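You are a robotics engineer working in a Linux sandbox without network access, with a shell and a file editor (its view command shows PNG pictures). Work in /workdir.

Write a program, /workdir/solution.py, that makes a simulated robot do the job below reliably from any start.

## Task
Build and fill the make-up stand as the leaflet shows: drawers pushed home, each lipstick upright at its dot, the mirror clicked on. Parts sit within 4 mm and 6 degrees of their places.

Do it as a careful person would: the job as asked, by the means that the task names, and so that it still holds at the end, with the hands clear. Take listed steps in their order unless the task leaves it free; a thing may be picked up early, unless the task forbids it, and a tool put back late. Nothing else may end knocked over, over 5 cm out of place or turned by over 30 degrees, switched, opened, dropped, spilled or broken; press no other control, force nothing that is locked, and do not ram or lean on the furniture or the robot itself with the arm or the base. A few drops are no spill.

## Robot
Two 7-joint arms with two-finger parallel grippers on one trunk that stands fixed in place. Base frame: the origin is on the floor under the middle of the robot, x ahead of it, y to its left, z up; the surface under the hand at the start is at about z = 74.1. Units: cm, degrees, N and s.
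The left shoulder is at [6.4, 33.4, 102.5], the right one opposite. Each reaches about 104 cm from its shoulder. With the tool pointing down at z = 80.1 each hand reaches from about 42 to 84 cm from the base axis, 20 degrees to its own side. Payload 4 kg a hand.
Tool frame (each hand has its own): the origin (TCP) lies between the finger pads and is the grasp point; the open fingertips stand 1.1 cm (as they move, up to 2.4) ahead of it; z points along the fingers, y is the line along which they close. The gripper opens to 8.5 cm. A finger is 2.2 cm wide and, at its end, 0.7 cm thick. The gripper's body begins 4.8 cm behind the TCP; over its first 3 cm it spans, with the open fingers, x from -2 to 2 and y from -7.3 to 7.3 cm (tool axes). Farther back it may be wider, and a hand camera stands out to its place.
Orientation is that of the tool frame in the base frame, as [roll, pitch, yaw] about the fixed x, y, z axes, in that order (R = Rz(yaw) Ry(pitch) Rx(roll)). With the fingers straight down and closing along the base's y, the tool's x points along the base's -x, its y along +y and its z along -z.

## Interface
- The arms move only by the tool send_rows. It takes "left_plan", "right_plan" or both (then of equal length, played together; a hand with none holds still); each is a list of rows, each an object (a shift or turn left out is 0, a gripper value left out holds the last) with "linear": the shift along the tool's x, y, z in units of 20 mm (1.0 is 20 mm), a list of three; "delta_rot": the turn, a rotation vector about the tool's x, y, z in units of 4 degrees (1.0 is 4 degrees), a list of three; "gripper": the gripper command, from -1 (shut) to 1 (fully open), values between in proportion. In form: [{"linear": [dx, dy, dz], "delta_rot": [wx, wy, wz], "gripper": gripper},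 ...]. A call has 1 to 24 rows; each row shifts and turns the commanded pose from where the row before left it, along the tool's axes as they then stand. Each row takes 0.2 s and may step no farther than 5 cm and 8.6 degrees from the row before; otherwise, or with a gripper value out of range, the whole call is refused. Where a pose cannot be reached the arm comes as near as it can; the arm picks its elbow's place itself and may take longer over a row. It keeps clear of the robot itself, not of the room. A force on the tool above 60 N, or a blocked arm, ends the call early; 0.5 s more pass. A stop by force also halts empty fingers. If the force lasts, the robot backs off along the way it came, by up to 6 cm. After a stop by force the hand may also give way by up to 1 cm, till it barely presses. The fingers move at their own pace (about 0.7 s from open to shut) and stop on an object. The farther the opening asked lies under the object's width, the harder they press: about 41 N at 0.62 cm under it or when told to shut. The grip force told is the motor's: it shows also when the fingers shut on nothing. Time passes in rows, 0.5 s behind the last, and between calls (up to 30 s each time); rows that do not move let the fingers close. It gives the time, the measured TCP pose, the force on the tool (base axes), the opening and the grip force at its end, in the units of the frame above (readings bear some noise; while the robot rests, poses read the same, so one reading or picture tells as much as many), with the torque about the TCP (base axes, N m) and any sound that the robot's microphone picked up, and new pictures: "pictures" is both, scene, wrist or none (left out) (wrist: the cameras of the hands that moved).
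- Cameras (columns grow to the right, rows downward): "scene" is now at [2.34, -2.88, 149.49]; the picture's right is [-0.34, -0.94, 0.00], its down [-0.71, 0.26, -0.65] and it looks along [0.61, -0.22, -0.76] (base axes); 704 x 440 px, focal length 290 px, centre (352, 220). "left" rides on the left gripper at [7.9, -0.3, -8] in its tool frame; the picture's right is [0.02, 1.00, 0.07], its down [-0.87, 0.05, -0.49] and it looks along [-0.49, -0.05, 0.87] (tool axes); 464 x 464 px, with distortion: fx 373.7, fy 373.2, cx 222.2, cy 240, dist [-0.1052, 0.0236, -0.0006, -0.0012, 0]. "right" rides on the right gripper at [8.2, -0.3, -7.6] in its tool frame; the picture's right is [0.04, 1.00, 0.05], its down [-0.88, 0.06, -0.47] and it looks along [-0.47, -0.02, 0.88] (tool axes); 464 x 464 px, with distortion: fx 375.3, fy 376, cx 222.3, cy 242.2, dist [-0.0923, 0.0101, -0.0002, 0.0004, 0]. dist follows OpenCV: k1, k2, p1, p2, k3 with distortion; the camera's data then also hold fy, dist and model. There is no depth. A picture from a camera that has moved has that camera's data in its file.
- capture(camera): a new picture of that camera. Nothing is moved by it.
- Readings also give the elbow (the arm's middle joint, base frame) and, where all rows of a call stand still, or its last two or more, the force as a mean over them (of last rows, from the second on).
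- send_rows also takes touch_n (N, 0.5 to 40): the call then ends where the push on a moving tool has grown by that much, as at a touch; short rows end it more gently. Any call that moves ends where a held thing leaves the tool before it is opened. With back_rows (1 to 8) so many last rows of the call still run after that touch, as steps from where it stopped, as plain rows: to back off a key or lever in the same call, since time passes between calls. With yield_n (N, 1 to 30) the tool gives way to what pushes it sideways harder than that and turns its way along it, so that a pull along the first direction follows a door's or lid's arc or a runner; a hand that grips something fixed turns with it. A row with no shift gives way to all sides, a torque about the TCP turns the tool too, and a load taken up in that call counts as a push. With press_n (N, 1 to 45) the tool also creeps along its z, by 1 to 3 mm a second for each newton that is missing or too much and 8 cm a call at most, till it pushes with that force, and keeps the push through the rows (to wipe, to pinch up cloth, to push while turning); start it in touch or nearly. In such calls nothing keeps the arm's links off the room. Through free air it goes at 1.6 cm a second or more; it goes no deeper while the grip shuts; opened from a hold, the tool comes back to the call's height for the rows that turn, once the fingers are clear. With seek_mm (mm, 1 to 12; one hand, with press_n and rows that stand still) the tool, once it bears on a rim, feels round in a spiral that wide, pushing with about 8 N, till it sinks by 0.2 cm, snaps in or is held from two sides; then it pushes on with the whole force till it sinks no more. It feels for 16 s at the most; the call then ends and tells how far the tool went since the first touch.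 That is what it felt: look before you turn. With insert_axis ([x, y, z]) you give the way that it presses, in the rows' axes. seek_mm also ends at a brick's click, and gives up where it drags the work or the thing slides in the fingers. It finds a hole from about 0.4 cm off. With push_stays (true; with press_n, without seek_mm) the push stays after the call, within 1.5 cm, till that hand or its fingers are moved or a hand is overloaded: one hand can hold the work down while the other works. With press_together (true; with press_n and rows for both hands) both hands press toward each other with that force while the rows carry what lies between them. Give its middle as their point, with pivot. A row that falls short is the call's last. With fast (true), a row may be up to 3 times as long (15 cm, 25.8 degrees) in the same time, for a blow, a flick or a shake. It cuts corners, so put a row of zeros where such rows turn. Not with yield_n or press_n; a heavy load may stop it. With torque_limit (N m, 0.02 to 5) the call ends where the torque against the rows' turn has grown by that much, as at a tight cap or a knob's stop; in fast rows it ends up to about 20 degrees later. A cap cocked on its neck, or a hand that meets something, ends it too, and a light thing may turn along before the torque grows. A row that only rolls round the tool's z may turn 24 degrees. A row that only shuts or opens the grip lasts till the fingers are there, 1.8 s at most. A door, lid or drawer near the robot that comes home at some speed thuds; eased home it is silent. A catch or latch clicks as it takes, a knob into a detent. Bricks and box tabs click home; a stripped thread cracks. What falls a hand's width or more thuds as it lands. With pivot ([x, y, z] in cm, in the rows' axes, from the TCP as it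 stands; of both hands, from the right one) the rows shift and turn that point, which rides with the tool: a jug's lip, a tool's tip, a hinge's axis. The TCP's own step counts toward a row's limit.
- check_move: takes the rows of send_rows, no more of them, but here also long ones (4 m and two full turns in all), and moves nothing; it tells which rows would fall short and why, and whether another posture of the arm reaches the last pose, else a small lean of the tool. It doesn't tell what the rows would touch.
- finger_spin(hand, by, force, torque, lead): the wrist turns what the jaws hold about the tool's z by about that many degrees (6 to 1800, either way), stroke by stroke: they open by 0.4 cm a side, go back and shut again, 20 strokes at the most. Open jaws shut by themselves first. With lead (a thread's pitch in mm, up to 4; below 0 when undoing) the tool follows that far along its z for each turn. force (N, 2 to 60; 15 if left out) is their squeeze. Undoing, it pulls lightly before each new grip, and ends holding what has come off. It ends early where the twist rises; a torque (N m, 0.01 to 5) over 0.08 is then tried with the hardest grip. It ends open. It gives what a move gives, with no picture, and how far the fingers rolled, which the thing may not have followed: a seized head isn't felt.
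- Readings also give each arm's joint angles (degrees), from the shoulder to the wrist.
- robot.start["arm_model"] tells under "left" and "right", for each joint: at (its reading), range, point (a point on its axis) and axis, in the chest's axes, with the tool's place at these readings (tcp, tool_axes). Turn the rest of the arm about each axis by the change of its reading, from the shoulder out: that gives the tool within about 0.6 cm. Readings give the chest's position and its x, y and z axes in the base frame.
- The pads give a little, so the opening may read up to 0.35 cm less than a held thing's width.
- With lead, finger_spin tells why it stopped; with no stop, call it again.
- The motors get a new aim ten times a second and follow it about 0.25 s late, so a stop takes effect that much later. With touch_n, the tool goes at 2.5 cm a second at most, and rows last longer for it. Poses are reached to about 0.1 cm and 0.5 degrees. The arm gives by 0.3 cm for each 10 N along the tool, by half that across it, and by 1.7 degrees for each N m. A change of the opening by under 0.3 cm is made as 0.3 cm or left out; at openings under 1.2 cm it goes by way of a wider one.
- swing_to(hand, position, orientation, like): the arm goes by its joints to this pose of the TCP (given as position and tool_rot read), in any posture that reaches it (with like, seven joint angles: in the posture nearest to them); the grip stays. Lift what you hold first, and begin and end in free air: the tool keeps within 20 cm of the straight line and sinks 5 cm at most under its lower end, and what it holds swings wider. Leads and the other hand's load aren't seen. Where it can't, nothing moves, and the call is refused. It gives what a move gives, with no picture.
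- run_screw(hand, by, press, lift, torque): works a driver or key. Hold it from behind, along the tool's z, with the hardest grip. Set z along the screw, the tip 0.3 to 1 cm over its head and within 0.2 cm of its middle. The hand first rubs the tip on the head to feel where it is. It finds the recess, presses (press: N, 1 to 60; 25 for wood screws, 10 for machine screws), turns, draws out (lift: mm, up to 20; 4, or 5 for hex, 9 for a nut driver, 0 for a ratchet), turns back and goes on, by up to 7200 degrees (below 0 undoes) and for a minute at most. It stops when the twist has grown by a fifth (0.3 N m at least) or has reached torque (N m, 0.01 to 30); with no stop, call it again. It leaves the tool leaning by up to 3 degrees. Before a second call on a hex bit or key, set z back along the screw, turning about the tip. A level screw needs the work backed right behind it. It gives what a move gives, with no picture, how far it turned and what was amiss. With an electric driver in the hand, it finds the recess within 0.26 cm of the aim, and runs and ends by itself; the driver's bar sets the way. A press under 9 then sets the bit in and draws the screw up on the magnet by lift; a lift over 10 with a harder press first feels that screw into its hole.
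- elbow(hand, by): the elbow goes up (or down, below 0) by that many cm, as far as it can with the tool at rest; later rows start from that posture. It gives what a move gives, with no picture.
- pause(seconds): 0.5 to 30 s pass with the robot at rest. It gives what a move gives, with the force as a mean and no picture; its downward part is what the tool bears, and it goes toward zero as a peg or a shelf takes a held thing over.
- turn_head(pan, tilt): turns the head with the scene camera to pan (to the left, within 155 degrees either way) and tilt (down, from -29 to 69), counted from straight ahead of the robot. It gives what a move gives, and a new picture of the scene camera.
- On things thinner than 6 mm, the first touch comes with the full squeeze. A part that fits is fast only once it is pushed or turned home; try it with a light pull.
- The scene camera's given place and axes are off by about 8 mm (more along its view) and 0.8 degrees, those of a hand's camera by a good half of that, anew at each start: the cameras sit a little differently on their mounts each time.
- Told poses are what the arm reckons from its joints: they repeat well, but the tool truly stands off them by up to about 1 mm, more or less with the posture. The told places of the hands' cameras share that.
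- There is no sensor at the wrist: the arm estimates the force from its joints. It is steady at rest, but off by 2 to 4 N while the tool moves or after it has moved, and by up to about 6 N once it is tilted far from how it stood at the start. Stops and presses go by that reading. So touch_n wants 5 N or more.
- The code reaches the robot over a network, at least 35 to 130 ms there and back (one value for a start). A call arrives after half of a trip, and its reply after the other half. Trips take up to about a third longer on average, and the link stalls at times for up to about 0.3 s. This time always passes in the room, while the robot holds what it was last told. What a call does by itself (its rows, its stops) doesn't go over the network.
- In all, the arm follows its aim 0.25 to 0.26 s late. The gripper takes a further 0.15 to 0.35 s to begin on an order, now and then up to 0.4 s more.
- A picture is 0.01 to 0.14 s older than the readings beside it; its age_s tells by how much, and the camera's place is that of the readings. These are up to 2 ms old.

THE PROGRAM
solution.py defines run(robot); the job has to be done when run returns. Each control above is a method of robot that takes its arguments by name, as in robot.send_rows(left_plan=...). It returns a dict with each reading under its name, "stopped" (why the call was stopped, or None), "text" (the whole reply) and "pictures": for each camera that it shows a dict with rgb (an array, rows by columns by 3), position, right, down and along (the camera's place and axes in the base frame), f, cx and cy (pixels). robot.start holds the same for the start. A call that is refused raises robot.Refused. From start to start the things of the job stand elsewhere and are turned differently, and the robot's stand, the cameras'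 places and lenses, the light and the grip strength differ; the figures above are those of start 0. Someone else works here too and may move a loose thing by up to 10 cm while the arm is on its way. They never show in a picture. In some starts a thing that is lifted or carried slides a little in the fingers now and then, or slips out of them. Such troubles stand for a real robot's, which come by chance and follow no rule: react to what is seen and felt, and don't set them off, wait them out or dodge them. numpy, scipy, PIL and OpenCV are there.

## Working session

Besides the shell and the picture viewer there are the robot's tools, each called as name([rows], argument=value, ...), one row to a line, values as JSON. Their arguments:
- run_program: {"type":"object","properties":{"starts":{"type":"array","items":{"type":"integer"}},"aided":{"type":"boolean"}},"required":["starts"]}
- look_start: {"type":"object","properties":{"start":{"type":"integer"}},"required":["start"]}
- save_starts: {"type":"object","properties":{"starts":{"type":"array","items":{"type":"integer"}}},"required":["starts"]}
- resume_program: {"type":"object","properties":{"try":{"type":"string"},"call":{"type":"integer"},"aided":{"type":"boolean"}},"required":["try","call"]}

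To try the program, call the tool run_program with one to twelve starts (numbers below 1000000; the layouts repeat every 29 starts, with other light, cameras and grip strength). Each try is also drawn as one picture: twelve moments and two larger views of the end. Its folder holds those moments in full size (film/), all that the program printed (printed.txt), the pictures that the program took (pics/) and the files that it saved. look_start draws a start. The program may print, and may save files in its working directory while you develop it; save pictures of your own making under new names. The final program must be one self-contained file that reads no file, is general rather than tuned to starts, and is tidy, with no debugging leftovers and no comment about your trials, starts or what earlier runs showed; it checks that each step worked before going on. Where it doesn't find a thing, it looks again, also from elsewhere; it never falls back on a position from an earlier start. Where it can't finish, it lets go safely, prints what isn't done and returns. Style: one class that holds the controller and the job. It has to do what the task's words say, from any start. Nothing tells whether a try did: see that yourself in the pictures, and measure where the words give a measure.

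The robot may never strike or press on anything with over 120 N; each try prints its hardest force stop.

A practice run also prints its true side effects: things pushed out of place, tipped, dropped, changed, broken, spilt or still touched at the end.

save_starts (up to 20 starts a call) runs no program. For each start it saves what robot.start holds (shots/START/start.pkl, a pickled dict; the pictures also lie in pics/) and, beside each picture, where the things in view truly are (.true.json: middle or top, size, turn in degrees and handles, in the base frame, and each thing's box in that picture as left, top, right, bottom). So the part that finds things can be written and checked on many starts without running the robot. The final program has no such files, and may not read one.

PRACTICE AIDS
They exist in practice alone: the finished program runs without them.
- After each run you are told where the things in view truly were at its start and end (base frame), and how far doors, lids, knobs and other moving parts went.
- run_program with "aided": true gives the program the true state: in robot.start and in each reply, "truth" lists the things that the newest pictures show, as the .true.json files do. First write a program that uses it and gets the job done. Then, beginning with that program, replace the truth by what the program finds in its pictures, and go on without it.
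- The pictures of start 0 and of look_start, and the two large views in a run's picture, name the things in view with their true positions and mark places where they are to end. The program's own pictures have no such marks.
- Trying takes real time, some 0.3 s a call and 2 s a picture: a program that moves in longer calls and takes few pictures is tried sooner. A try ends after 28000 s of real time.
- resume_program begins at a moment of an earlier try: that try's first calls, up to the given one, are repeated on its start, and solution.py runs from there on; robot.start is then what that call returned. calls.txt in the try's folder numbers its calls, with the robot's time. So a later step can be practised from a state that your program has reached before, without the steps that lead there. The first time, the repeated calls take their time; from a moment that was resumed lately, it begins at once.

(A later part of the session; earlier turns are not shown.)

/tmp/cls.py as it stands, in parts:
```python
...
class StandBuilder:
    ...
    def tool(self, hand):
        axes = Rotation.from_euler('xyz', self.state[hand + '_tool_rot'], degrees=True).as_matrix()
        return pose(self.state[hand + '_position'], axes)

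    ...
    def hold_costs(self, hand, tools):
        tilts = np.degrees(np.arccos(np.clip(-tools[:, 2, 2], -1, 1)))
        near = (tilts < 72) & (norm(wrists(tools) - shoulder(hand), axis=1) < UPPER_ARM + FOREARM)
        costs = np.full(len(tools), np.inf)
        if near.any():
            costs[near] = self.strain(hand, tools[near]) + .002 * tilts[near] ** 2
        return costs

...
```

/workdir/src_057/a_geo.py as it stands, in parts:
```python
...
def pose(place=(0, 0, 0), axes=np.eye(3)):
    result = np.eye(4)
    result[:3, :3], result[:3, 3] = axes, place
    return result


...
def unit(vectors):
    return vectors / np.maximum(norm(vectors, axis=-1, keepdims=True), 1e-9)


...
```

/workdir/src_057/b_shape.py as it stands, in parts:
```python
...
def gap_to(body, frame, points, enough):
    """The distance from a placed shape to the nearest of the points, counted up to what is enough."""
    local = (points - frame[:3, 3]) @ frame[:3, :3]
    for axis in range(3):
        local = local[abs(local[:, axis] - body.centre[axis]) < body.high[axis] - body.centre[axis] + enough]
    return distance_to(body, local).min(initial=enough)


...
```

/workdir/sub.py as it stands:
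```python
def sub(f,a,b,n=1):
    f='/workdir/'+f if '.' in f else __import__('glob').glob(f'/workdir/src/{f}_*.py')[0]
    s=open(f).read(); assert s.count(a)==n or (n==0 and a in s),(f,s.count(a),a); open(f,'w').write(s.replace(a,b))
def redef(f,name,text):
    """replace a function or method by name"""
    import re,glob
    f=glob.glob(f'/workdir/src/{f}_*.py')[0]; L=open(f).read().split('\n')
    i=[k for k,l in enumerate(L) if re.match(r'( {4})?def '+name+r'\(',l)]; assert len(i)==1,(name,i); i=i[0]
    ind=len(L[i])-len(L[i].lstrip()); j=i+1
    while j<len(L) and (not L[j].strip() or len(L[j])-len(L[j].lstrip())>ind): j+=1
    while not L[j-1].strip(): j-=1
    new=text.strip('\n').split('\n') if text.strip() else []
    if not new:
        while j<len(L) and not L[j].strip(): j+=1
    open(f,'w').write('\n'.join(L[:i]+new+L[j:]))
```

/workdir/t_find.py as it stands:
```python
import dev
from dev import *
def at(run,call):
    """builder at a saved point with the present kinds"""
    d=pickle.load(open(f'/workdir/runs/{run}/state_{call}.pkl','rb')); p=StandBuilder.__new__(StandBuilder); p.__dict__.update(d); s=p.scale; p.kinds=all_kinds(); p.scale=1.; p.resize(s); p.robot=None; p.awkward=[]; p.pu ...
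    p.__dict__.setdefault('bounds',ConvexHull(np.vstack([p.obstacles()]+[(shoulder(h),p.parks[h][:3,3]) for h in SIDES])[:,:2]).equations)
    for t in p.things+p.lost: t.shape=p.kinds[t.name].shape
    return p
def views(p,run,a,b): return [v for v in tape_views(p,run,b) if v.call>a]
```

```bash
cd /workdir && python build.py && wc -l solution.py && cat drops.txt && cat src/k_room*.py
```

```text
2582 lines
2582 solution.py
{}

    # ------------------------------------------------------------ making room

    def floor_plan(self):
        """Points that cover, seen from above, the holders and each loose thing."""
        clouds = [(None, self.holders)] + [(item, apply(item.pose, item.shape.skin)) for item in self.loose()]
        return [(item, np.unique(np.round(points[:, :2] / .8) * .8, axis=0)) for item, points in clouds if len(points)]

    def in_the_way(self, floor_plan, frames, area, margin):
        """The things that come within the margin of an area of the stand, with the stand at any of the frames."""
        return [item for item, points in floor_plan if frames and plan_gaps(frames, points, area * self.scale).min() < margin]

    def reach_rating(self):
        """Returns a function that rates a pose of the stand by how hard the remaining work is to do there."""
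        jobs = []  # for each, its choices: the tool's pose on the base at the end and on the way in, the costs to fetch and to pass on
        for place in self.open_places():
            kind, parts, end, way_in = self.kinds[place.name], self.loose(place.name), place.on_base, shift(z=4)
            built = np.vstack([self.base.shape.skin] + [apply(other.on_base, self.kinds[other.name].shape.skin)
                                                        for other in excluding(self.places, [place]) if other.step <= place.step])
            if place.name == 'drawer':
                tools = [end @ push.frame for push in self.pushes if gap_to(hand_shape(0.), end @ push.frame, built, 1) > .4]
                jobs.append([(tool, shift(y=-6) @ tool, [0, 0], [0]) for tool in tools])
                end, way_in = end @ shift(y=-RELEASES[-1]), shift(y=RELEASES[-1] - DRAWN_OUT)
            usual = [grip for grip in kind.grips if grip.cost < 8 or place.name == 'deck']
            typical = {(tuple(grip.closing), round(grip.lean / 20), grip.flip): grip
                       for grip in sorted(usual, key=lambda grip: -grip.cost - abs(grip.lean) / 100)}
            jobs.append([])
            part, passing = parts[len(jobs) % len(parts)], [HANDOVER * (6 if place.name == 'deck' else 2)]
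            efforts, ways = zip(*self.slides(part, self.obstacles(self.stand + [part])) if part.name == 'deck' else [(0, [part.pose])])
            for grip in typical.values():
                take = [min([hold.cost + efforts[hold.place] for hold in self.holds(part, hand, np.array(ways)[:, -1], grip)],
                            default=100) for hand in SIDES]
                jobs[-1] += [(tool, way_in @ tool, take, passing) for tool in end @ kind.turns[::max(kind.symmetry // 8, 1)] @ grip.frame
                             if gap_to(hand_shape(round(grip.width + .5, 1)), tool, built, 1) > .15]
        ends, entries, takes, passings = map(np.array, zip(*sum(jobs, [])))
        firsts = np.cumsum([0] + [len(job) for job in jobs[:-1]])

        def rating(frame):
            puts = np.array([self.hold_costs(hand, frame @ np.vstack([ends, entries])).reshape(2, -1).max(0) for hand in SIDES]).T
            puts += puts ** 2 / 8
            direct = np.minimum.reduceat(takes + puts, firsts)
            passed = np.minimum.reduceat(takes + passings, firsts) + np.minimum.reduceat(puts, firsts)[:, ::-1]
            return np.minimum(np.minimum(direct, passed).min(1), 300).sum() / 2

        log('jobs', [len(job) for job in jobs])  #D
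        return rating

    def plan_stand(self):
        """The way along which to slide the base to where both hands reach it well and the drawers have room in front."""
        start, floor_plan, rating = levelled(self.base.pose, self.height), self.floor_plan(), self.reach_rating()
        corners = np.array([(x, y, 0) for x in FOOTPRINT[0] for y in FOOTPRINT[1]]) * self.scale * .95
        staying = [(item, points) for item, points in floor_plan if not item or item.name not in (*PANELS, 'deck')]
        tall = np.vstack([points for item, points in staying if item and item.shape.high[2] > 7.5])
        options = []
        for x, y, angle in itertools.product(range(-30, 13, 3), range(-21, 22, 3), range(-165, 166, 15)):
            count, end = int(np.ceil(np.hypot(x, y) / 2 + abs(angle) / 8)), shift(x, y) @ start @ turn(Z, angle)
            if count and not self.margins[cells_of(apply(end, corners))].all():
                continue
            in_front = self.in_the_way(staying, [end], FORECOURT, 1.3)
            if not all(map(self.movable, in_front)):
                continue
            way = [shift(x * t, y * t) @ start @ turn(Z, angle * t) for t in np.linspace(0, 1, count + 1)]
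            blockers = self.in_the_way(floor_plan, way[1:], FOOTPRINT, 1.3)
            handles = (way @ self.stand[-1].place.seat)[1:, :2, 3]
            if all(map(self.movable, blockers)) and (norm(handles[:, None] - tall, axis=2) > 7.5).all():
                crowding = max(7 - plan_gaps([end], tall, FORECOURT * self.scale).min(), 0) ** 2
                clearing = 12 * len(set(map(id, in_front + blockers))) + 15 * sum(item.name == 'drawer' for item in blockers)
                options.append((clearing + 20 * (count > 0) + .7 * count + crowding, way))
        best = np.inf, [start]
        for effort, way in sorted(options, key=first_of)[:1200]:
            if effort + 30 < best[0]:
                best = min(best, (effort + rating(way[-1]), way), key=first_of)
        log('stand', len(options), 'stay', rating(start), 'best', best[0], rating(best[1][-1]), start, best[1][-1])  #D
        return best[1]

    def movable(self, item):
        return bool(item) and item.name.endswith(('lipstick', 'drawer')) and not item.stays

    def free_spots(self, item, fall):
        """Poses of a thing, so tipped, on the free table, out of the stand's way and off its forecourt, and their costs."""
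        others, stance = KDTree(np.vstack([points for other, points in self.floor_plan() if other is not item])), resting(item.shape, fall)
        outline, way = np.unique(np.round(apply(stance, item.shape.skin) * [1, 1, 0]), axis=0), self.way or [self.base.pose]
        here, options = levelled(self.where(item), self.height), []
        angles = (0,) if self.kinds[item.name].symmetry == ROUND and fall[2, 2] > .9 else range(-180, 180, 45)
        for x, y in itertools.product(range(40, 96, 2), range(-60, 61, 2)):
            for angle in angles if others.query((x, y))[0] > 2.5 else ():
                spot = pose((x, y, self.height), here[:3, :3]) @ turn(Z, angle)
                points = apply(spot, outline)[:, :2]
                inland = self.margins[cells_of(points)].min()
                gap = inland > 1.5 and min(others.query(points)[0].min(), plan_gaps(way, points, FOOTPRINT * self.scale).min(),
                                           plan_gaps(way[-1:], points, FORECOURT * self.scale).min() + 3 * bool(item.hand))
                if gap > 1.8:
                    stretch = min(norm((spot[:3, 3] - shoulder(hand))[:2]) for hand in SIDES if item.hand != OTHER[hand])
                    options.append((spot @ stance, 30 / min(gap, 6) + .15 * apart(here, spot)[0] + .02 * abs(angle)
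                                    + .6 * max(10 - inland, 0) + .5 * max(abs(stretch - 52) - 12, 0)))
        if not options:
            raise RuntimeError(f'there is no room for the {item.name}')
        return zip(*sorted(options, key=lambda option: option[1])[:240:1 + min(len(options) // 60, 3)])

    def rests(self, item):
        """The turns with which a thing can rest on the table: standing, and else lying."""
        return [pose()] + [fall for fall in self.kinds[item.name].falls if abs(fall[2, 2]) < .1]

    def plan_aside(self, item):
        """A plan to put a thing on a free spot; if there is none, the thing stays for good."""
        item.stays = True
        for fall in self.rests(item)[:1 if item.pose[2, 2] > .9 else None]:
            spots, costs = self.free_spots(item, fall)
            plan = self.plan_carry(item, spots, lambda hold: costs[hold.place])
            if plan:
                log('ASIDE', item.name, plan.put.pose)  #D
                item.place, item.stays = None, False
                return plan
        raise RuntimeError(f'no hand can put the {item.name} aside')

    def set_down(self, item, put):
        hand = item.hand
        self.travel(hand, shift(z=HOVER + .5) @ put.pose @ inverse(item.pose))
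        self.check_held(item)
        self.measure_in_hand(self.both_views(hand, item), item)
        if self.lower(item, shift(z=-.6) @ put.pose, .9, 6) < .3 and not self.state['stopped']:
            raise RuntimeError(f'there is no table under the {item.name}')
        self.let_go(hand, put.opening)
        item.pose, item.sunk = put.pose, 0.

    def ways_out(self, item, points):
        """The level shifts that take a thing past the others to where the hands get at it better, each with its gain."""
        def merit(outline):
            stretch = min(norm(outline.mean(0) - shoulder(hand)[:2]) for hand in SIDES)
            inland = np.minimum(self.margins[cells_of(outline)], 5)
            return 6 * np.minimum(others.query(outline)[0], 5).mean() + 5 * inland.mean() - 1.5 * max(abs(stretch - 52) - 12, 0)

        others, here = KDTree(points[:, :2]), apply(item.pose, spread_out(item.shape.skin, 40))[:, :2]
        lengthwise = heading(item.pose[:, np.argmax(item.shape.high - item.shape.low)])
        for bearing in range(0, 360, 15):
            push = NUDGE * turn(Z, lengthwise + bearing)[:3, 0]
            gaps = [gap_to(item.shape, pose(share * push + .4 * Z) @ item.pose, points, .3) for share in np.linspace(0, 1.2, 16)]
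            gain = merit(here + push[:2]) - merit(here)
            if min(gaps) > gaps[0] - .15 and gain > -3:
                yield push, gain

    def ways_off(self, item):
        """The level shifts that take the stand away from a thing that lies beside it, each with its gain."""
        def merit(frame):
            stretch = max(abs(norm((frame[:3, 3] - shoulder(hand))[:2]) - 60) for hand in SIDES)
            return 6 * np.minimum(plan_gaps([frame], outline, FOOTPRINT * self.scale), 5).mean() - max(stretch - 5, 0)

        start, outline = levelled(self.base.pose, self.height), apply(item.pose, item.shape.skin)[:, :2]
        corners = .9 * self.base.shape.corners.reshape(-1, 3)
        for bearing in range(0, 360, 90):
            push = 1.4 * NUDGE * (start @ turn(Z, bearing))[:3, 0]
            way = [pose(share * push) @ start for share in (.4, 1)]
            gain = merit(way[-1]) - merit(start) - 8
            if gain > 0 and self.margins[cells_of(apply(way[-1], corners))].all() and not self.in_the_way(self.floor_plan(), way, FOOTPRINT, .5):
                yield push, gain

    def plan_nudge(self, item):
        """How to get a thing into the open: what to push, it or the stand, the hand, the first pose of its shut fingers and
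        the shift; None if there is no way."""
        fingers, (x, y, z), options = hand_shape(0.), apply(item.pose, item.shape.centre), []
        tips = [turn(X, lean) @ turn(Y, pitch) @ FINGERS_DOWN @ turn(Z, roll) @ shift(z=-fingertip(0))
                for lean, pitch, roll in itertools.product(range(-40, 41, 20), range(-40, 41, 20), range(0, 360, 90))]
        tips = [shift(z=-apply(tip, fingers.corners)[..., 2].min()) @ tip for tip in tips]
        pokes = [([item], (x, y, height), push, gain - 3 * (height - z)) for push, gain in self.ways_out(item, self.obstacles([item]))
                 for height in (max(z - .25, self.height + .15), apply(item.pose, item.shape.skin)[:, 2].max() - .45)]
        pokes += [(self.stand, self.base.pose[:3, 3] + height * Z, push, gain) for push, gain in self.ways_off(item) for height in (.5, 2.4)]
        for (moved, aim, push, gain), hand in itertools.product(pokes, SIDES):
            tools = pose(aim) @ turn(Z, heading(push)) @ tips
            options += [(cost - gain, moved, hand, tool, push) for cost, tool in zip(self.hold_costs(hand, tools), tools) if cost < np.inf]
        for _, moved, hand, tool, push in sorted(options, key=first_of):
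            points, own = self.obstacles(moved), np.vstack([apply(part.pose, part.shape.skin) for part in moved])
            while min(gap_to(fingers, tool @ shift(z=-back), own, 1) for back in (0, 3)) < .8:
                tool = pose(-.4 * unit(push)) @ tool
            way = np.array([pose(share * push) @ tool @ shift(z=-back) for share in np.linspace(0, 1, 6) for back in (0, 3)])
            catches = gap_to(fingers, pose(2.1 * unit(push) + .2 * Z) @ tool, own, 1) < 0
            by_the_tip = gap_to(fingers, pose(1.8 * unit(push)) @ tool, own[own[:, 2] > tool[2, 3]], 1) > 0
            if (catches and by_the_tip and max(self.hold_costs(hand, way)) < 25
                    and all(self.clearance(fingers, [stop], points, 1) > .12 for stop in way)):
                log('NUDGE', moved[0].name, hand, _, tool, push)  #D
                return moved, hand, tool, push
        return None

    def nudge(self, moved, hand, tool, push):
        self.set_opening(hand, 0)
        self.travel(hand, tool @ shift(z=-STAND_OFF), [tool, pose(push) @ tool])
        lead = self.steer(hand, tool @ shift(z=-2), 2 * Z, .1)
        self.move(hand, tool @ lead, step=.4, touch_n=9)
        self.move(hand, pose(push) @ self.aims[hand], step=.4, touch_n=25 if moved is self.stand else 9)
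        for item in moved:
            item.pose = pose((self.tool(hand) - tool)[:3, 3] * [.87, .87, 0]) @ item.pose
        self.move(hand, pose(-.1 * push) @ self.aims[hand], pose(-.1 * push) @ self.aims[hand] @ shift(z=-STAND_OFF))

    def slides(self, deck, points):
        """The ways along which the deck can slide over the table past the points, each with its cost."""
        start, corners = levelled(deck.pose, deck.pose[2, 3]), deck.shape.corners.reshape(-1, 3)
        points = np.unique(np.round(2 * points[:, :2]) / 2, axis=0)
        for x, y, angle in itertools.product(range(-18, 1, 3), range(-15, 16, 3), range(-60, 61, 15)):
            way = [shift(x * t, y * t) @ start @ turn(Z, angle * t) for t in np.linspace(0, 1, 9)]
            inland = [self.margins[cells_of(apply(end, corners))].min() for end in (start, way[-1])]
            gaps = plan_gaps(way, points, FOOTPRINT * self.scale).min(1)
            if inland[1] >= min(inland[0], 2) and gaps.min() >= min(gaps[0], 1.8):
                yield .2 * np.hypot(x, y) + .04 * abs(angle), way

    def plan_pull(self, deck, hold):
        """The way along which a hold slides the deck to where one hand can carry it by its middle, or None.
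        Held off its middle, it may swing down in the fingers."""
        def cost(effort, way):
            return effort + min((self.hold_costs(hand, way[-1] @ middles) + puts[hand]).min() for hand in SIDES)

        middles = np.array([grip.frame for grip in self.kinds['deck'].grips if norm(grip.point[:2]) < 1])
        puts, points = {hand: self.hold_costs(hand, seat_of(deck.place) @ middles) for hand in SIDES}, self.obstacles([deck])
        for effort, way in sorted(self.slides(deck, points), key=lambda slide: cost(*slide)):
            if not effort or cost(effort, way) > 30:
                break
            tools = way @ hold.grip.frame
            if self.hold_costs(hold.hand, tools).max() < 25 and self.clearance(hand_shape(hold.opening), tools, points, 1.5) > 1:
                log('PULL', cost(effort, way), difference(way[0], way[-1]))  #D
                return way
        return None

    def pull(self, deck, hold, way):
        self.grasp(deck, hold)
        tools = way @ inverse(way[0]) @ self.aims[hold.hand]
        if self.arm_gap(hold.hand, tools) < 5:
            self.park(OTHER[hold.hand])
        self.move(hold.hand, *tools, step=.5, touch_n=15)
        self.let_go(hold.hand, hold.opening)

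    def plan_drag(self):
        """The hold on an upright by which the base can be slid farthest along its way, or None."""
        points, best = self.obstacles(self.stand), None
        frames = np.array(self.way) @ inverse(self.base.pose)
        for upright, hand, grip in itertools.product(self.stand[1:], SIDES, self.kinds['upright'].grips):
            for hold in self.holds(upright, hand, [upright.pose], grip) if grip.point[2] == DEEP_GRIP and abs(grip.lean) < 45 else ():
                tools = frames @ hold.pose @ grip.frame
                costs, rolls = self.hold_costs(hand, tools), np.unwrap(posture(hand, tools)[:, 6], period=360)
                free = [self.clearance(hand_shape(3.), [tool], points, 1) > .5 for tool in tools]
                hold.count = np.argmin(np.r_[(costs < 14) & (abs(rolls) < 180) & free, False])
                hold.cost += 10 * (len(frames) - hold.count) + costs[:hold.count].max(initial=0)
                if hold.count > 1 and (not best or hold.cost < best.cost):
                    best, hold.opening, hold.part = hold, 3., upright
        return best

    def drag(self, hold):
        """Slides the base by an upright that sits in it, as far along its way as one grip goes.
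        If the upright comes out of its slot, it stays in the hand to be put in again."""
        log('DRAG', hold.hand, hold.grip.lean, hold.count, len(self.way))  #D
        part, hand, way = hold.part, hold.hand, self.way
        self.approach(part, hold)
        self.grasp(part, hold)
        self.take_out(part)
        self.plan, self.way = Record(part=part, take=hold, put=hold, failures=0), None
        tools, start = list(np.array(way[:hold.count]) @ inverse(self.base.pose) @ self.aims[hand]), self.tool(hand)
        if self.arm_gap(hand, tools) < 5:
            self.park(OTHER[hand])
        self.play({hand: [nudged(first, difference(first, second) * t) for first, second in zip(tools, tools[1:])
                          for t in (.25, .5, .75, 1)]}, touch_n=20)
        self.shift_stand(levelled(self.tool(hand) @ inverse(start) @ self.base.pose, self.height) @ inverse(self.base.pose))
        self.measure_at_stand(self.both_views(hand, self.base), [part], [self.in_hand_spread(part)], 3)
        if self.seated(part):
            self.let_go(hand, hold.opening)
            self.put_in(part)
        else:
            self.move(hand, shift(z=3) @ self.aims[hand], step=.8)
        if apart(self.base.pose, way[hold.count - 1])[0] < 1.5:
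            self.way = way[hold.count - 1:]
```

```bash
cd /workdir && cat src/m_job*.py; cat t_nudge.py; diff src/k_room*.py src_057/k_room*.py | head -150
```

```text
    # ------------------------------------------------------------ the job

    def loose(self, name=None):
        return [item for item in excluding(self.things, self.stand) if name in (None, item.name) and not item.hand]

    def lay_out_places(self):
        """The places of all parts, each with its step in the leaflet and its pose on the part that carries it."""
        def add(step, name, host, *seat):
            seat = pose(np.array(seat) * self.scale)
            self.places.append(Record(step=step, name=name, host=host, seat=seat, on_base=host.on_base @ seat, part=None))
            return self.places[-1]

        base = Record(part=self.base, on_base=pose())
        for x in SLOTS:
            add(2, 'upright', base, x, SLOT_Y, BASE_TOP - TAB)
        add(3, 'back panel', base, 0, GROOVE_Y, BASE_TOP - TAB)
        deck = add(4, 'deck', base, 0, SLOT_Y, BASE_TOP + STOREY)
        for x in BAYS:
            add(5, 'drawer', base, x, DRAWER_Y, BASE_TOP)
        for shade, x in zip(SHADES, HOLES):
            add(6, shade + ' lipstick', deck, x, HOLE_Y, HOLE_FLOOR)
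        for name, xs in CUPS.items():
            for x in xs:
                add(7, name, deck, x, CUP_Y, DECK_TOP)
        add(9, 'mirror', add(8, 'post', deck, 0, CUP_Y, DECK_TOP), 0, 0, POST_TOP)

    def open_places(self):
        return [place for place in self.places if not place.part]

    def plan_delivery(self, places, parts):
        """The cheapest plan to fill one of the places with one of the parts, or None."""
        best = None
        for planner, place, part in itertools.product((self.plan_carry, self.plan_handover), places, parts):
            limit = best.cost if best else np.inf
            if part.name != place.name or planner == self.plan_handover and limit < HANDOVER + 8:
                continue
            seat, points = seat_of(place), self.obstacles(self.stand + [part])
            ends, way_in, extra = [seat], [shift(z=rise) @ seat for rise in (.1, 2, 4)], lambda hold: 0.
            if place.name == 'drawer':
                ends = [seat @ shift(y=-out * self.scale) for out in RELEASES]
                way_in = [seat @ shift(0, y - DRAWN_OUT * self.scale, z) for y, z in ((0, .15), (3, .15), (12, .15), (0, 4))]

                def extra(hold):
                    cost = 2 * hold.place + self.strain(hold.hand, (way_in[0] @ hold.grip.frame)[None])[0]
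                    return cost + self.fit_hand(part, way_in[0], hold.grip, points)[0] if cost < np.inf else cost

            plan = self.clearance(part.shape, way_in, points, 1) > .5 and planner(part, ends, extra, limit)
            if plan:
                best, part.place = plan, place
        return best

    def plan_step(self):
        """A plan to fill one of the places that come next in the leaflet, or else to make room for that.
        What has fallen on the stand goes first."""
        step = min(place.step for place in self.open_places())
        places = [place for place in self.open_places() if place.step == step]
        floor_plan = [(item, points) for item, points in self.floor_plan() if item]
        strays = self.in_the_way(floor_plan, [self.base.pose], FOOTPRINT, .1)
        plan = self.plan_delivery(places, strays) or self.plan_delivery(places, self.loose())
        if plan:
            log_plan(plan, plan.part, 'CHOSEN')  #D
            return plan
        wanted = KDTree(np.vstack([points for item, points in floor_plan if item.name == places[0].name]))
        in_front = self.in_the_way(floor_plan, [self.base.pose] * (places[0].name == 'drawer'), FORECOURT, 1.)
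        gaps = [(item, wanted.query(points)[0].min()) for item, points in floor_plan if self.movable(item)]
        blockers = (list(filter(self.movable, strays + in_front)) or [item for item, gap in gaps if 0 < gap < 4]
                    or [item for item in self.loose(places[0].name) if not item.stays] or [item for item, gap in gaps if gap == 0])
        if not blockers:
            raise RuntimeError(f'no hand can bring the {places[0].name} to its place')
        return self.plan_aside(min(blockers, key=lambda item: item.shape.radius - self.fallen(item)))

    def read_dots(self):
        """Gives each hole in the holder to the lipstick whose colour its dot has."""
        deck, places = self.landmark(), [place for place in self.places if place.name.endswith('lipstick')]
        dots = np.array([(x, DOT_Y, HOLDER_TOP) for x in HOLES]) * self.scale
        middles, spreads = np.array([COLOURS[shade] for shade in SHADES]).transpose(1, 0, 2)
        views = self.look_round(apply(deck.pose, dots.mean(0)), 30, 2)
        self.measure_at_stand(views, [], [])
        misfit = np.zeros((len(dots), len(SHADES)))
        for view in views:
            points = apply(deck.pose, dots)
            found = sample(tones(view), project(view, camera_of(view), points))
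            misfit += visible(view, points, self.things)[:, None] * norm((found[:, None] - middles) / spreads, axis=2)
        if not misfit.all():
            raise RuntimeError('the dots are not all in sight')
        for place, shade in zip(places, linear_sum_assignment(misfit)[1]):
            place.name = SHADES[shade] + ' lipstick'
        log('DOTS', [place.name[:4] for place in places], np.diag(misfit), (misfit + 99 * np.eye(6)).min(1))  #D
        self.dots_read = True

    def carry_out(self, plan):
        part, hand = plan.part, plan.put.hand
        self.fetch(plan)
        if not part.place:
            return self.set_down(part, plan.put)
        misheld = apart(inverse(part.pose), part.grip.frame)[0] > 2
        if part.name != 'drawer' and (misheld or plan.failures):
            put = self.best_hold(part, self.present_holds(part, [seat_of(part.place)]), self.obstacles())
            if misheld and not put:
                return self.lay_down(part)
            plan.put = put or plan.put
        self.heard = ''
        (self.slide_in if part.name == 'drawer' else self.insert)(part, plan.put)
        if part.name == 'mirror':
            self.click_on(part)
        self.let_go(hand, plan.put.opening)
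        if part.name != 'drawer':
            self.look_over(part, hand)
            if not self.seated(part):
                raise RuntimeError(f'the {part.name} does not sit right')
        return self.put_in(part)

    def put_in(self, part):
        self.stand.append(part)
        part.place.part = part

    def open_drawers(self):
        return [part for part in self.stand if part.name == 'drawer' and not self.seated(part)]

    def advance(self):
        """Does the next piece of the work."""
        if not any(map(self.held, SIDES)):
            self.plan = None
            if self.open_drawers():
                return self.push_home(self.open_drawers()[0])
            if self.landmark() is not self.base and not self.dots_read:
                return self.read_dots()
            self.way = (self.way or self.plan_stand()) if self.stand[-1].name == 'upright' else None
            rest = (self.way or [])[1:]
            blockers = list(filter(self.movable, self.in_the_way(self.floor_plan(), rest, FOOTPRINT, 1.3)))
            hold = rest and not blockers and self.plan_drag()
            if hold:
                return self.drag(hold)
            self.plan = self.plan_aside(blockers[0]) if blockers else self.plan_step()
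            part, take = self.plan.part, self.plan.take
            if not self.approach(part, take):
                return None
            way = part.name == 'deck' and part.place and self.plan.cost > HANDOVER and self.plan_pull(part, take)
            if way:
                return self.pull(part, take, way)
        return self.carry_out(self.plan)

    # ------------------------------------------------------------ mishaps

    def still_there(self, item, views):
        """Whether a thing is about where it was, if need be by a closer look; brings its pose up to date."""
        before, upward = item.pose, abs(item.pose[2, :3])
        spread = self.spread(item, np.r_[.25 - .15 * upward, 1 + upward])
        result = fit(item, views, spread, self.things)
        log('still', item.name, result.support, result.amount, difference(before, item.pose))  #D
        if result.support > SURE + .1 and result.amount > 15:
            return True
        item.pose = before
        views = self.look_round(apply(before, item.shape.centre), 22 + item.shape.radius, 2)
        if self.measure(views, [item], [spread])[0] > SURE:
            return True
        item.pose = before
        return support(sightings(views, [item], self.things))[1] < 15

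    def take_out(self, item):
        """Notes that a thing has no place in the stand."""
        self.stand = excluding(self.stand, [item])
        for place in self.places:
            place.part = None if place.part is item else place.part

    def lose(self, item):
        item.pose, item.hand = self.where(item), None
        self.take_out(item)
        self.things = excluding(self.things, [item])
        self.lost.append(item)

    def inspect_stand(self, views):
        """Checks that the stand is where it was, and that each part on top or in front sits in its place."""
        landmark = self.landmark()
        before, parts = landmark.pose, list(itertools.takewhile(lambda part: part is not landmark, self.stand[::-1]))
        close = self.look_round(before[:3, 3] + 3 * Z, 36, 4)
        views += close
        after = landmark.pose if self.still_there(landmark, close) else None
        if after is None:
            known, self.things = self.things, excluding(self.things, self.stand)
            try:
                after = self.find(landmark.name, views, before[:3, 3], [(shift(z=before[2, 3] - self.height), 0.)], .28).pose
            finally:
                self.things = known
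        landmark.pose = before
        self.shift_stand(after @ inverse(before))
        self.measure_at_stand(close, [], [])
        covered = any(deck.pose[2, 3] > self.height + STOREY for deck in self.loose('deck'))
        for part in () if covered else parts:
            if not self.still_there(part, close):
                self.lose(part)
            elif not self.seated(part) and part.name not in ('drawer', 'mirror'):
                log('UNSEATED', part.name, self.misplacement(part))  #D
                self.take_out(part)

    def find_again(self, item, views):
        """Finds a thing that has gone from where it was, be it standing, leaning, lying or fallen into its seat."""
        kind, near = self.kinds[item.name], np.r_[apply(item.pose, item.shape.centre)[:2], self.height + 2]
        close = self.look_round(near, 32, 3)
        views += close
        if self.awaited(item) and apart(item.pose, seat_of(item.place))[0] < 13:
            outs = range(13 if item.name == 'drawer' else 1)
            self.best_guess(close, item, [seat_of(item.place) @ shift(y=-out) for out in outs], 2 * IN_STAND)
            if self.measure(close, [item], [IN_STAND])[0] > SURE + .05:
                return self.things.append(item)
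        stances = [(kind.stance, kind.sunk)] + [(resting(kind.shape, fall), 0.) for fall in kind.falls]
        perches = [(shift(z=z * self.scale) @ stance, 0.) for stance, _ in stances[1:] for z in LEDGES
                   if abs(stance[2, :2]).max() > .99 or z in LEDGES[1:3]]
        found = self.find(item.name, views, near, stances, perches=perches, height_doubt=.4, tilt_doubt=6)
        found.pose[2, 3] += max(self.height - apply(found.pose, kind.shape.corners)[..., 2].min(), 0)
        if item.name in PANELS and apply(found.pose, kind.shape.corners)[..., 2].max() < self.height + 1.8:
            self.flatten(found, views)
        log('REFOUND', found.name, found.pose)  #D
        log_fit(self, 'refound', views[-3:], [found])  #D

    def flatten(self, panel, views):
        """Takes a lying panel for flat on the table unless the views speak against that; its two faces are easily mixed up."""
        axes = panel.pose[:3, :3]
        level = resting(panel.shape, aligning(axes @ np.round(axes[2]), Z) @ pose(axes=axes))
        flat, upward = shift(*apply(panel.pose, panel.shape.centre)[:2], self.height) @ level, abs(level[2, :3])
        self.best_guess(views, panel, [flat, panel.pose], np.r_[.3 - .28 * upward, .1 + 2 * upward])

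    def fallen(self, item):
        return item.pose[2, 2] < .95 or item.pose[2, 3] > self.height + 1.3

    def awaited(self, item):
        """Whether the place that a thing was last meant for is ready and free."""
        return item.place and item.place.host.part and not item.place.part

    def take_stock(self):
        """Looks at the whole table again after a mishap, and finds what has fallen or has been moved."""
        for item in self.held('left') + self.held('right'):
            self.play({item.hand: [self.aims[item.hand]] * 5}, 0)
            if self.opening(item.hand) < .06:
                self.lose(item)
            elif item.name != 'drawer' and self.room(item.hand, self.aims[item.hand], self.obstacles()) < .2:  # still in a seat
                self.move(item.hand, shift(z=4) @ self.aims[item.hand], step=.4, touch_n=20)
        for item in self.loose():
            push = item.stays and self.fallen(item) and self.plan_nudge(item)
            if push:
                item.stays = False
                self.nudge(*push)
        self.park_both()
        views = self.sweep()
        self.inspect_stand(views)
        for item in self.loose():
            if item.name != 'leaflet' and not self.still_there(item, views):
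                self.lose(item)
        while self.lost:
            self.find_again(self.lost[0], views)
            self.lost.pop(0)
        for item in filter(self.awaited, self.loose()):
            in_bay = item.name == 'drawer' and (abs(self.misplacement(item)) < [1, 12.5, 1, 12, 5, 8]).all()
            if in_bay or self.seated(item) and (item.name != 'mirror' or self.clicked()):
                self.put_in(item)
        if self.way and len(self.way) > 1:
            self.way = None
        for item in self.held('left') + self.held('right'):
            if self.plan.failures > 2 or item.place and item.place.step > self.open_places()[0].step:
                self.lay_down(item)

    def lay_down(self, item):
        """Puts a held thing on a free spot of the table: standing, or else lying, or else tilted as it is."""
        tilted = inverse(levelled(self.where(item), 0)) @ self.where(item)
        for fall in self.rests(item) + [tilted]:
            spots, costs = self.free_spots(item, fall)
            put = self.best_hold(item, self.present_holds(item, spots), self.obstacles(), 70, lambda hold: costs[hold.place])
            if put:
                self.set_down(item, put)
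                if fall is tilted:
                    raise RuntimeError(f'the {item.name} may have toppled')
                return
        raise RuntimeError(f'the {item.name} cannot be put down')

    def put_anywhere(self, item):
        """Takes a held thing over the table and lets it go where it first bears on something."""
        hand, inland = item.hand, self.margins > min(item.shape.radius, self.margins.max() - 1)
        ways = GRID_ORIGIN + CELL * np.argwhere(inland) - self.where(item)[:2, 3]
        self.travel(hand, shift(*min(ways, key=norm)) @ self.aims[hand])
        self.move(hand, shift(z=self.height + 3 - self.aims[hand][2, 3]) @ self.aims[hand], step=.5, touch_n=7)
        self.let_go(hand, self.opening(hand) + 2)

    def withdraw(self):
        """Puts down what the hands hold, and takes the arms out of the way."""
        for put_down in (self.lay_down, self.put_anywhere):
            for item in self.held('left') + self.held('right'):
                with contextlib.suppress(*self.troubles):
                    put_down(item)
            with contextlib.suppress(*self.troubles):
                self.park_both()

    def work(self):
        """Goes on with the job from wherever it stands."""
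        if not self.stand:
            self.survey()
            self.size_grips()
            self.stand = [self.base]
            self.lay_out_places()
        for _ in range(3 * len(self.places)):
            if self.open_places() or self.open_drawers():
                log_point(self, len(self.stand))  #D
                self.advance()
        log_point(self, 'end')  #D
        self.plan = None
        self.inspect_stand([])
        log('FINAL', *[w for part in self.stand[1:] for w in (part.name[:4], round(norm(self.misplacement(part)[:3]), 2), round(norm(self.misplacement(part)[3:])))])  #D
        if self.open_places() or self.open_drawers():
            raise RuntimeError('a part is not in its place')

    def run(self):
        checked, mishaps = False, []  # for each mishap, how many parts were in place
        while not checked and mishaps.count(len(self.stand)) < ATTEMPTS and len(mishaps) < 5 * ATTEMPTS:
            try:
                if mishaps and self.stand:
                    self.take_stock()
                self.work()
                checked = True
            except self.troubles as trouble:
                print(f'Mishap: {trouble}.')
                log('MISHAP', trouble, '>'.join(f.name for f in traceback.extract_tb(trouble.__traceback__)[1:])); log_point(self, 'mishap')  #D
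                mishaps.append(len(self.stand))
                if self.plan:
                    self.plan.take.grip.cost += 4
                    self.plan.failures += 1
        self.withdraw()
        undone = [item.name for item in self.open_drawers() + self.open_places()] if self.stand else ['the whole stand']
        undone = undone[:1] + [f'{len(undone) - 1} more'] * (len(undone) > 1)  #D
        print('The stand is built and filled.' if checked else f'Not done: {", ".join(undone) or "the last check"}.')
from t_find import *
ims=[]
for a in sys.argv[1:]:
    run,call,name=a.split(':'); p=at(run,int(call)); p.size_grips()
    for part in [t for t in p.loose() if name in t.name and p.fallen(t)]:
        for k in range(3):
            t=time.time(); r=p.plan_nudge(part)
            if not r: print(run,'none',time.time()-t); break
            moved,hand,tool,push=r; print(run,part.name,apply(part.pose,part.shape.centre).round(1),hand,tool[:3,3].round(1),tool[:3,2].round(2),tool[:3,1].round(2),push.round(1),round(time.time()-t,1))
            for q in moved: q.pose=pose(push*.87)@q.pose
            if "52" in run: part.pose=shift(*apply(part.pose,part.shape.centre)[:2],p.height)@turn(Z,heading(part.pose[:,2]))@resting(part.shape,turn(Y,90))
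            places=[q for q in p.open_places() if q.name==part.name]
            plan=p.plan_delivery(places,p.loose(part.name))
            if plan: print('   plan',plan.take.hand,plan.take.grip.point,plan.put.hand,round(plan.cost)); break
            try: plan=p.plan_aside(part); print('   aside',plan.take.grip.point); break
            except RuntimeError as e: print('  ',e)
15c15
<         jobs = []  # for each, its choices: the tool's pose on the base at the end and on the way in, the costs to fetch and to pass on
---
>         jobs = []  # for each, its choices: the tool's pose on the base at the end and on the way in, and each hand's cost to fetch
22c22
<                 jobs.append([(tool, shift(y=-6) @ tool, [0, 0], [0]) for tool in tools])
---
>                 jobs.append([(tool, shift(y=-6) @ tool, [0, 0]) for tool in tools])
28,29d27
<             part, passing = parts[len(jobs) % len(parts)], [HANDOVER * (6 if place.name == 'deck' else 2)]
<             efforts, ways = zip(*self.slides(part, self.obstacles(self.stand + [part])) if part.name == 'deck' else [(0, [part.pose])])
31c29
<                 take = [min([hold.cost + efforts[hold.place] for hold in self.holds(part, hand, np.array(ways)[:, -1], grip)],
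---
>                 take = [min([hold.cost for hold in self.holds(parts[0], hand, [parts[len(jobs) % len(parts)].pose], grip)],
33c31
<                 jobs[-1] += [(tool, way_in @ tool, take, passing) for tool in end @ kind.turns[::max(kind.symmetry // 8, 1)] @ grip.frame
---
>                 jobs[-1] += [(tool, way_in @ tool, take) for tool in end @ kind.turns[::max(kind.symmetry // 8, 1)] @ grip.frame
35c33
<         ends, entries, takes, passings = map(np.array, zip(*sum(jobs, [])))
---
>         ends, entries, takes = map(np.array, zip(*sum(jobs, [])))
42c40
<             passed = np.minimum.reduceat(takes + passings, firsts) + np.minimum.reduceat(puts, firsts)[:, ::-1]
---
>             passed = np.minimum.reduceat(takes, firsts) + np.minimum.reduceat(puts, firsts)[:, ::-1] + 2 * HANDOVER
142,156d139
<     def ways_off(self, item):
<         """The level shifts that take the stand away from a thing that lies beside it, each with its gain."""
<         def merit(frame):
<             stretch = max(abs(norm((frame[:3, 3] - shoulder(hand))[:2]) - 60) for hand in SIDES)
<             return 6 * np.minimum(plan_gaps([frame], outline, FOOTPRINT * self.scale), 5).mean() - max(stretch - 5, 0)
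< 
<         start, outline = levelled(self.base.pose, self.height), apply(item.pose, item.shape.skin)[:, :2]
<         corners = .9 * self.base.shape.corners.reshape(-1, 3)
<         for bearing in range(0, 360, 90):
<             push = 1.4 * NUDGE * (start @ turn(Z, bearing))[:3, 0]
<             way = [pose(share * push) @ start for share in (.4, 1)]
<             gain = merit(way[-1]) - merit(start) - 8
<             if gain > 0 and self.margins[cells_of(apply(way[-1], corners))].all() and not self.in_the_way(self.floor_plan(), way, FOOTPRINT, .5):
<                 yield push, gain
< 
158,160c141,143
<         """How to get a thing into the open: what to push, it or the stand, the hand, the first pose of its shut fingers and
<         the shift; None if there is no way."""
<         fingers, (x, y, z), options = hand_shape(0.), apply(item.pose, item.shape.centre), []
---
>         """The hand, the first pose of its shut fingers and the shift with which to push a thing into the open, or None."""
>         points, own, fingers, options = self.obstacles([item]), apply(item.pose, item.shape.skin), hand_shape(0.), []
>         x, y, z = apply(item.pose, item.shape.centre)
164,171c147,152
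<         pokes = [([item], (x, y, height), push, gain - 3 * (height - z)) for push, gain in self.ways_out(item, self.obstacles([item]))
<                  for height in (max(z - .25, self.height + .15), apply(item.pose, item.shape.skin)[:, 2].max() - .45)]
<         pokes += [(self.stand, self.base.pose[:3, 3] + height * Z, push, gain) for push, gain in self.ways_off(item) for height in (.5, 2.4)]
<         for (moved, aim, push, gain), hand in itertools.product(pokes, SIDES):
<             tools = pose(aim) @ turn(Z, heading(push)) @ tips
<             options += [(cost - gain, moved, hand, tool, push) for cost, tool in zip(self.hold_costs(hand, tools), tools) if cost < np.inf]
<         for _, moved, hand, tool, push in sorted(options, key=first_of):
<             points, own = self.obstacles(moved), np.vstack([apply(part.pose, part.shape.skin) for part in moved])
---
>         heights = max(z - .25, self.height + .15), own[:, 2].max() - .45
>         for (push, gain), hand, height in itertools.product(self.ways_out(item, points), SIDES, heights):
>             tools = shift(x, y, height) @ turn(Z, heading(push)) @ tips
>             costs = self.hold_costs(hand, tools) + 3 * (height - z) - gain
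>             options += [(cost, hand, tool, push) for cost, tool in zip(costs, tools) if cost < np.inf]
>         for _, hand, tool, push in sorted(options, key=first_of):
175,180c156,159
<             catches = gap_to(fingers, pose(2.1 * unit(push) + .2 * Z) @ tool, own, 1) < 0
<             by_the_tip = gap_to(fingers, pose(1.8 * unit(push)) @ tool, own[own[:, 2] > tool[2, 3]], 1) > 0
<             if (catches and by_the_tip and max(self.hold_costs(hand, way)) < 25
<                     and all(self.clearance(fingers, [stop], points, 1) > .12 for stop in way)):
<                 log('NUDGE', moved[0].name, hand, _, tool, push)  #D
<                 return moved, hand, tool, push
---
>             catches = gap_to(fingers, pose(.35 * push + .2 * Z) @ tool, own, 1) < 0
>             if catches and all(self.clearance(fingers, [stop], points, 1) > .12 for stop in way) and max(self.hold_costs(hand, way)) < 25:
>                 log('NUDGE', item.name, hand, _, tool, push)  #D
>                 return hand, tool, push
183c162
<     def nudge(self, moved, hand, tool, push):
---
>     def nudge(self, item, hand, tool, push):
187,190c166,167
<         self.move(hand, tool @ lead, step=.4, touch_n=9)
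<         self.move(hand, pose(push) @ self.aims[hand], step=.4, touch_n=25 if moved is self.stand else 9)
<         for item in moved:
<             item.pose = pose((self.tool(hand) - tool)[:3, 3] * [.87, .87, 0]) @ item.pose
---
>         self.move(hand, tool @ lead, pose(push) @ tool @ lead, step=.4, touch_n=9)
>         item.pose = pose((self.tool(hand) - tool)[:3, 3] * [.85, .85, 0]) @ item.pose
192,227d168
< 
<     def slides(self, deck, points):
<         """The ways along which the deck can slide over the table past the points, each with its cost."""
<         start, corners = levelled(deck.pose, deck.pose[2, 3]), deck.shape.corners.reshape(-1, 3)
<         points = np.unique(np.round(2 * points[:, :2]) / 2, axis=0)
<         for x, y, angle in itertools.product(range(-18, 1, 3), range(-15, 16, 3), range(-60, 61, 15)):
<             way = [shift(x * t, y * t) @ start @ turn(Z, angle * t) for t in np.linspace(0, 1, 9)]
<             inland = [self.margins[cells_of(apply(end, corners))].min() for end in (start, way[-1])]
<             gaps = plan_gaps(way, points, FOOTPRINT * self.scale).min(1)
<             if inland[1] >= min(inland[0], 2) and gaps.min() >= min(gaps[0], 1.8):
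<                 yield .2 * np.hypot(x, y) + .04 * abs(angle), way
< 
<     def plan_pull(self, deck, hold):
<         """The way along which a hold slides the deck to where one hand can carry it by its middle, or None.
<         Held off its middle, it may swing down in the fingers."""
<         def cost(effort, way):
<             return effort + min((self.hold_costs(hand, way[-1] @ middles) + puts[hand]).min() for hand in SIDES)
< 
<         middles = np.array([grip.frame for grip in self.kinds['deck'].grips if norm(grip.point[:2]) < 1])
<         puts, points = {hand: self.hold_costs(hand, seat_of(deck.place) @ middles) for hand in SIDES}, self.obstacles([deck])
<         for effort, way in sorted(self.slides(deck, points), key=lambda slide: cost(*slide)):
<             if not effort or cost(effort, way) > 30:
<                 break
<             tools = way @ hold.grip.frame
<             if self.hold_costs(hold.hand, tools).max() < 25 and self.clearance(hand_shape(hold.opening), tools, points, 1.5) > 1:
<                 log('PULL', cost(effort, way), difference(way[0], way[-1]))  #D
<                 return way
<         return None
< 
<     def pull(self, deck, hold, way):
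<         self.grasp(deck, hold)
<         tools = way @ inverse(way[0]) @ self.aims[hold.hand]
<         if self.arm_gap(hold.hand, tools) < 5:
<             self.park(OTHER[hold.hand])
<         self.move(hold.hand, *tools, step=.5, touch_n=15)
<         self.let_go(hold.hand, hold.opening)
```

```bash
cd /workdir && cat > e18.py <<'EOF'
from sub import *
sub('k', """            by_the_tip = gap_to(fingers, pose(1.8 * unit(push)) @ tool, own[own[:, 2] > tool[2, 3]], 1) > 0
            if (catches and by_the_tip and max(self.hold_costs(hand, way)) < 25
""", """            upsets = moved is self.stand and gap_to(fingers, pose(1.8 * unit(push)) @ tool, own[own[:, 2] > tool[2, 3]], 1) < 0
            if (catches and not upsets and max(self.hold_costs(hand, way)) < 25
""")
EOF
python e18.py && python build.py && time python t_nudge.py 045_start52:234:upright; tail -30 w/dry9.txt | cut -c1-220
```

```text
2582 lines
045_start52 none 1.3805015087127686
77 18s look_at right 21.48
79 18s look_at right 18.59
79 18s PLACED upright [0 0 0 0 0 0]
79 18s POINT 3
79 19s plan upright left [0 0 5.2] -10 2.44 3.20 left [0 0 5.2] -10 0.95 3.20 meet None cost 3.39
79 19s CHOSEN upright left [0 0 5.2] -10 2.44 3.20 left [0 0 5.2] -10 0.95 3.20 meet None cost 3.39
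90 19s look_at right 23.42
94 19s short upright -0.06
94 19s look_at right 23.72
96 20s look_at right 20.67
96 20s PLACED upright [0 0 0 0 0 0]
96 20s POINT 4
96 20s plan back panel left [5 0 5.5] 10 2.89 3.00 left [5 0 5.5] 10 2.28 3.00 meet None cost 5.17
96 20s CHOSEN back panel left [5 0 5.5] 10 2.89 3.00 left [5 0 5.5] 10 2.28 3.00 meet None cost 5.17
104 20s look_at right 20.85
108 21s short back panel -0.06
108 21s look_at right 25.57
110 21s look_at right 22.14
110 21s PLACED back panel [0 0 0 0 0 0]
110 21s POINT 5
110 22s plan deck None
110 24s plan deck right [-7 -0.3 2.7] -30 31.81 5.50 left [0 -0.3 2.3] 0 7.17 4.80 meet [55.71 3.11 90.69 0 7.1 90] cost 64.36
110 24s CHOSEN deck right [-7 -0.3 2.7] -30 31.81 5.50 left [0 -0.3 2.3] 0 7.17 4.80 meet [55.71 3.11 90.69 0 7.1 90] cost 64.36
121 25s look_at left 23.77
139 25s look_at right 24.85
145 25s short deck -0.06
145 25s look_at right 23.11
147 25s look_at right 21.57
147 25s PLACED deck [0 0 0 0 0 0]
147 25s POINT 6
real	0m2.491s
user	0m2.507s
sys	0m0.108s
```

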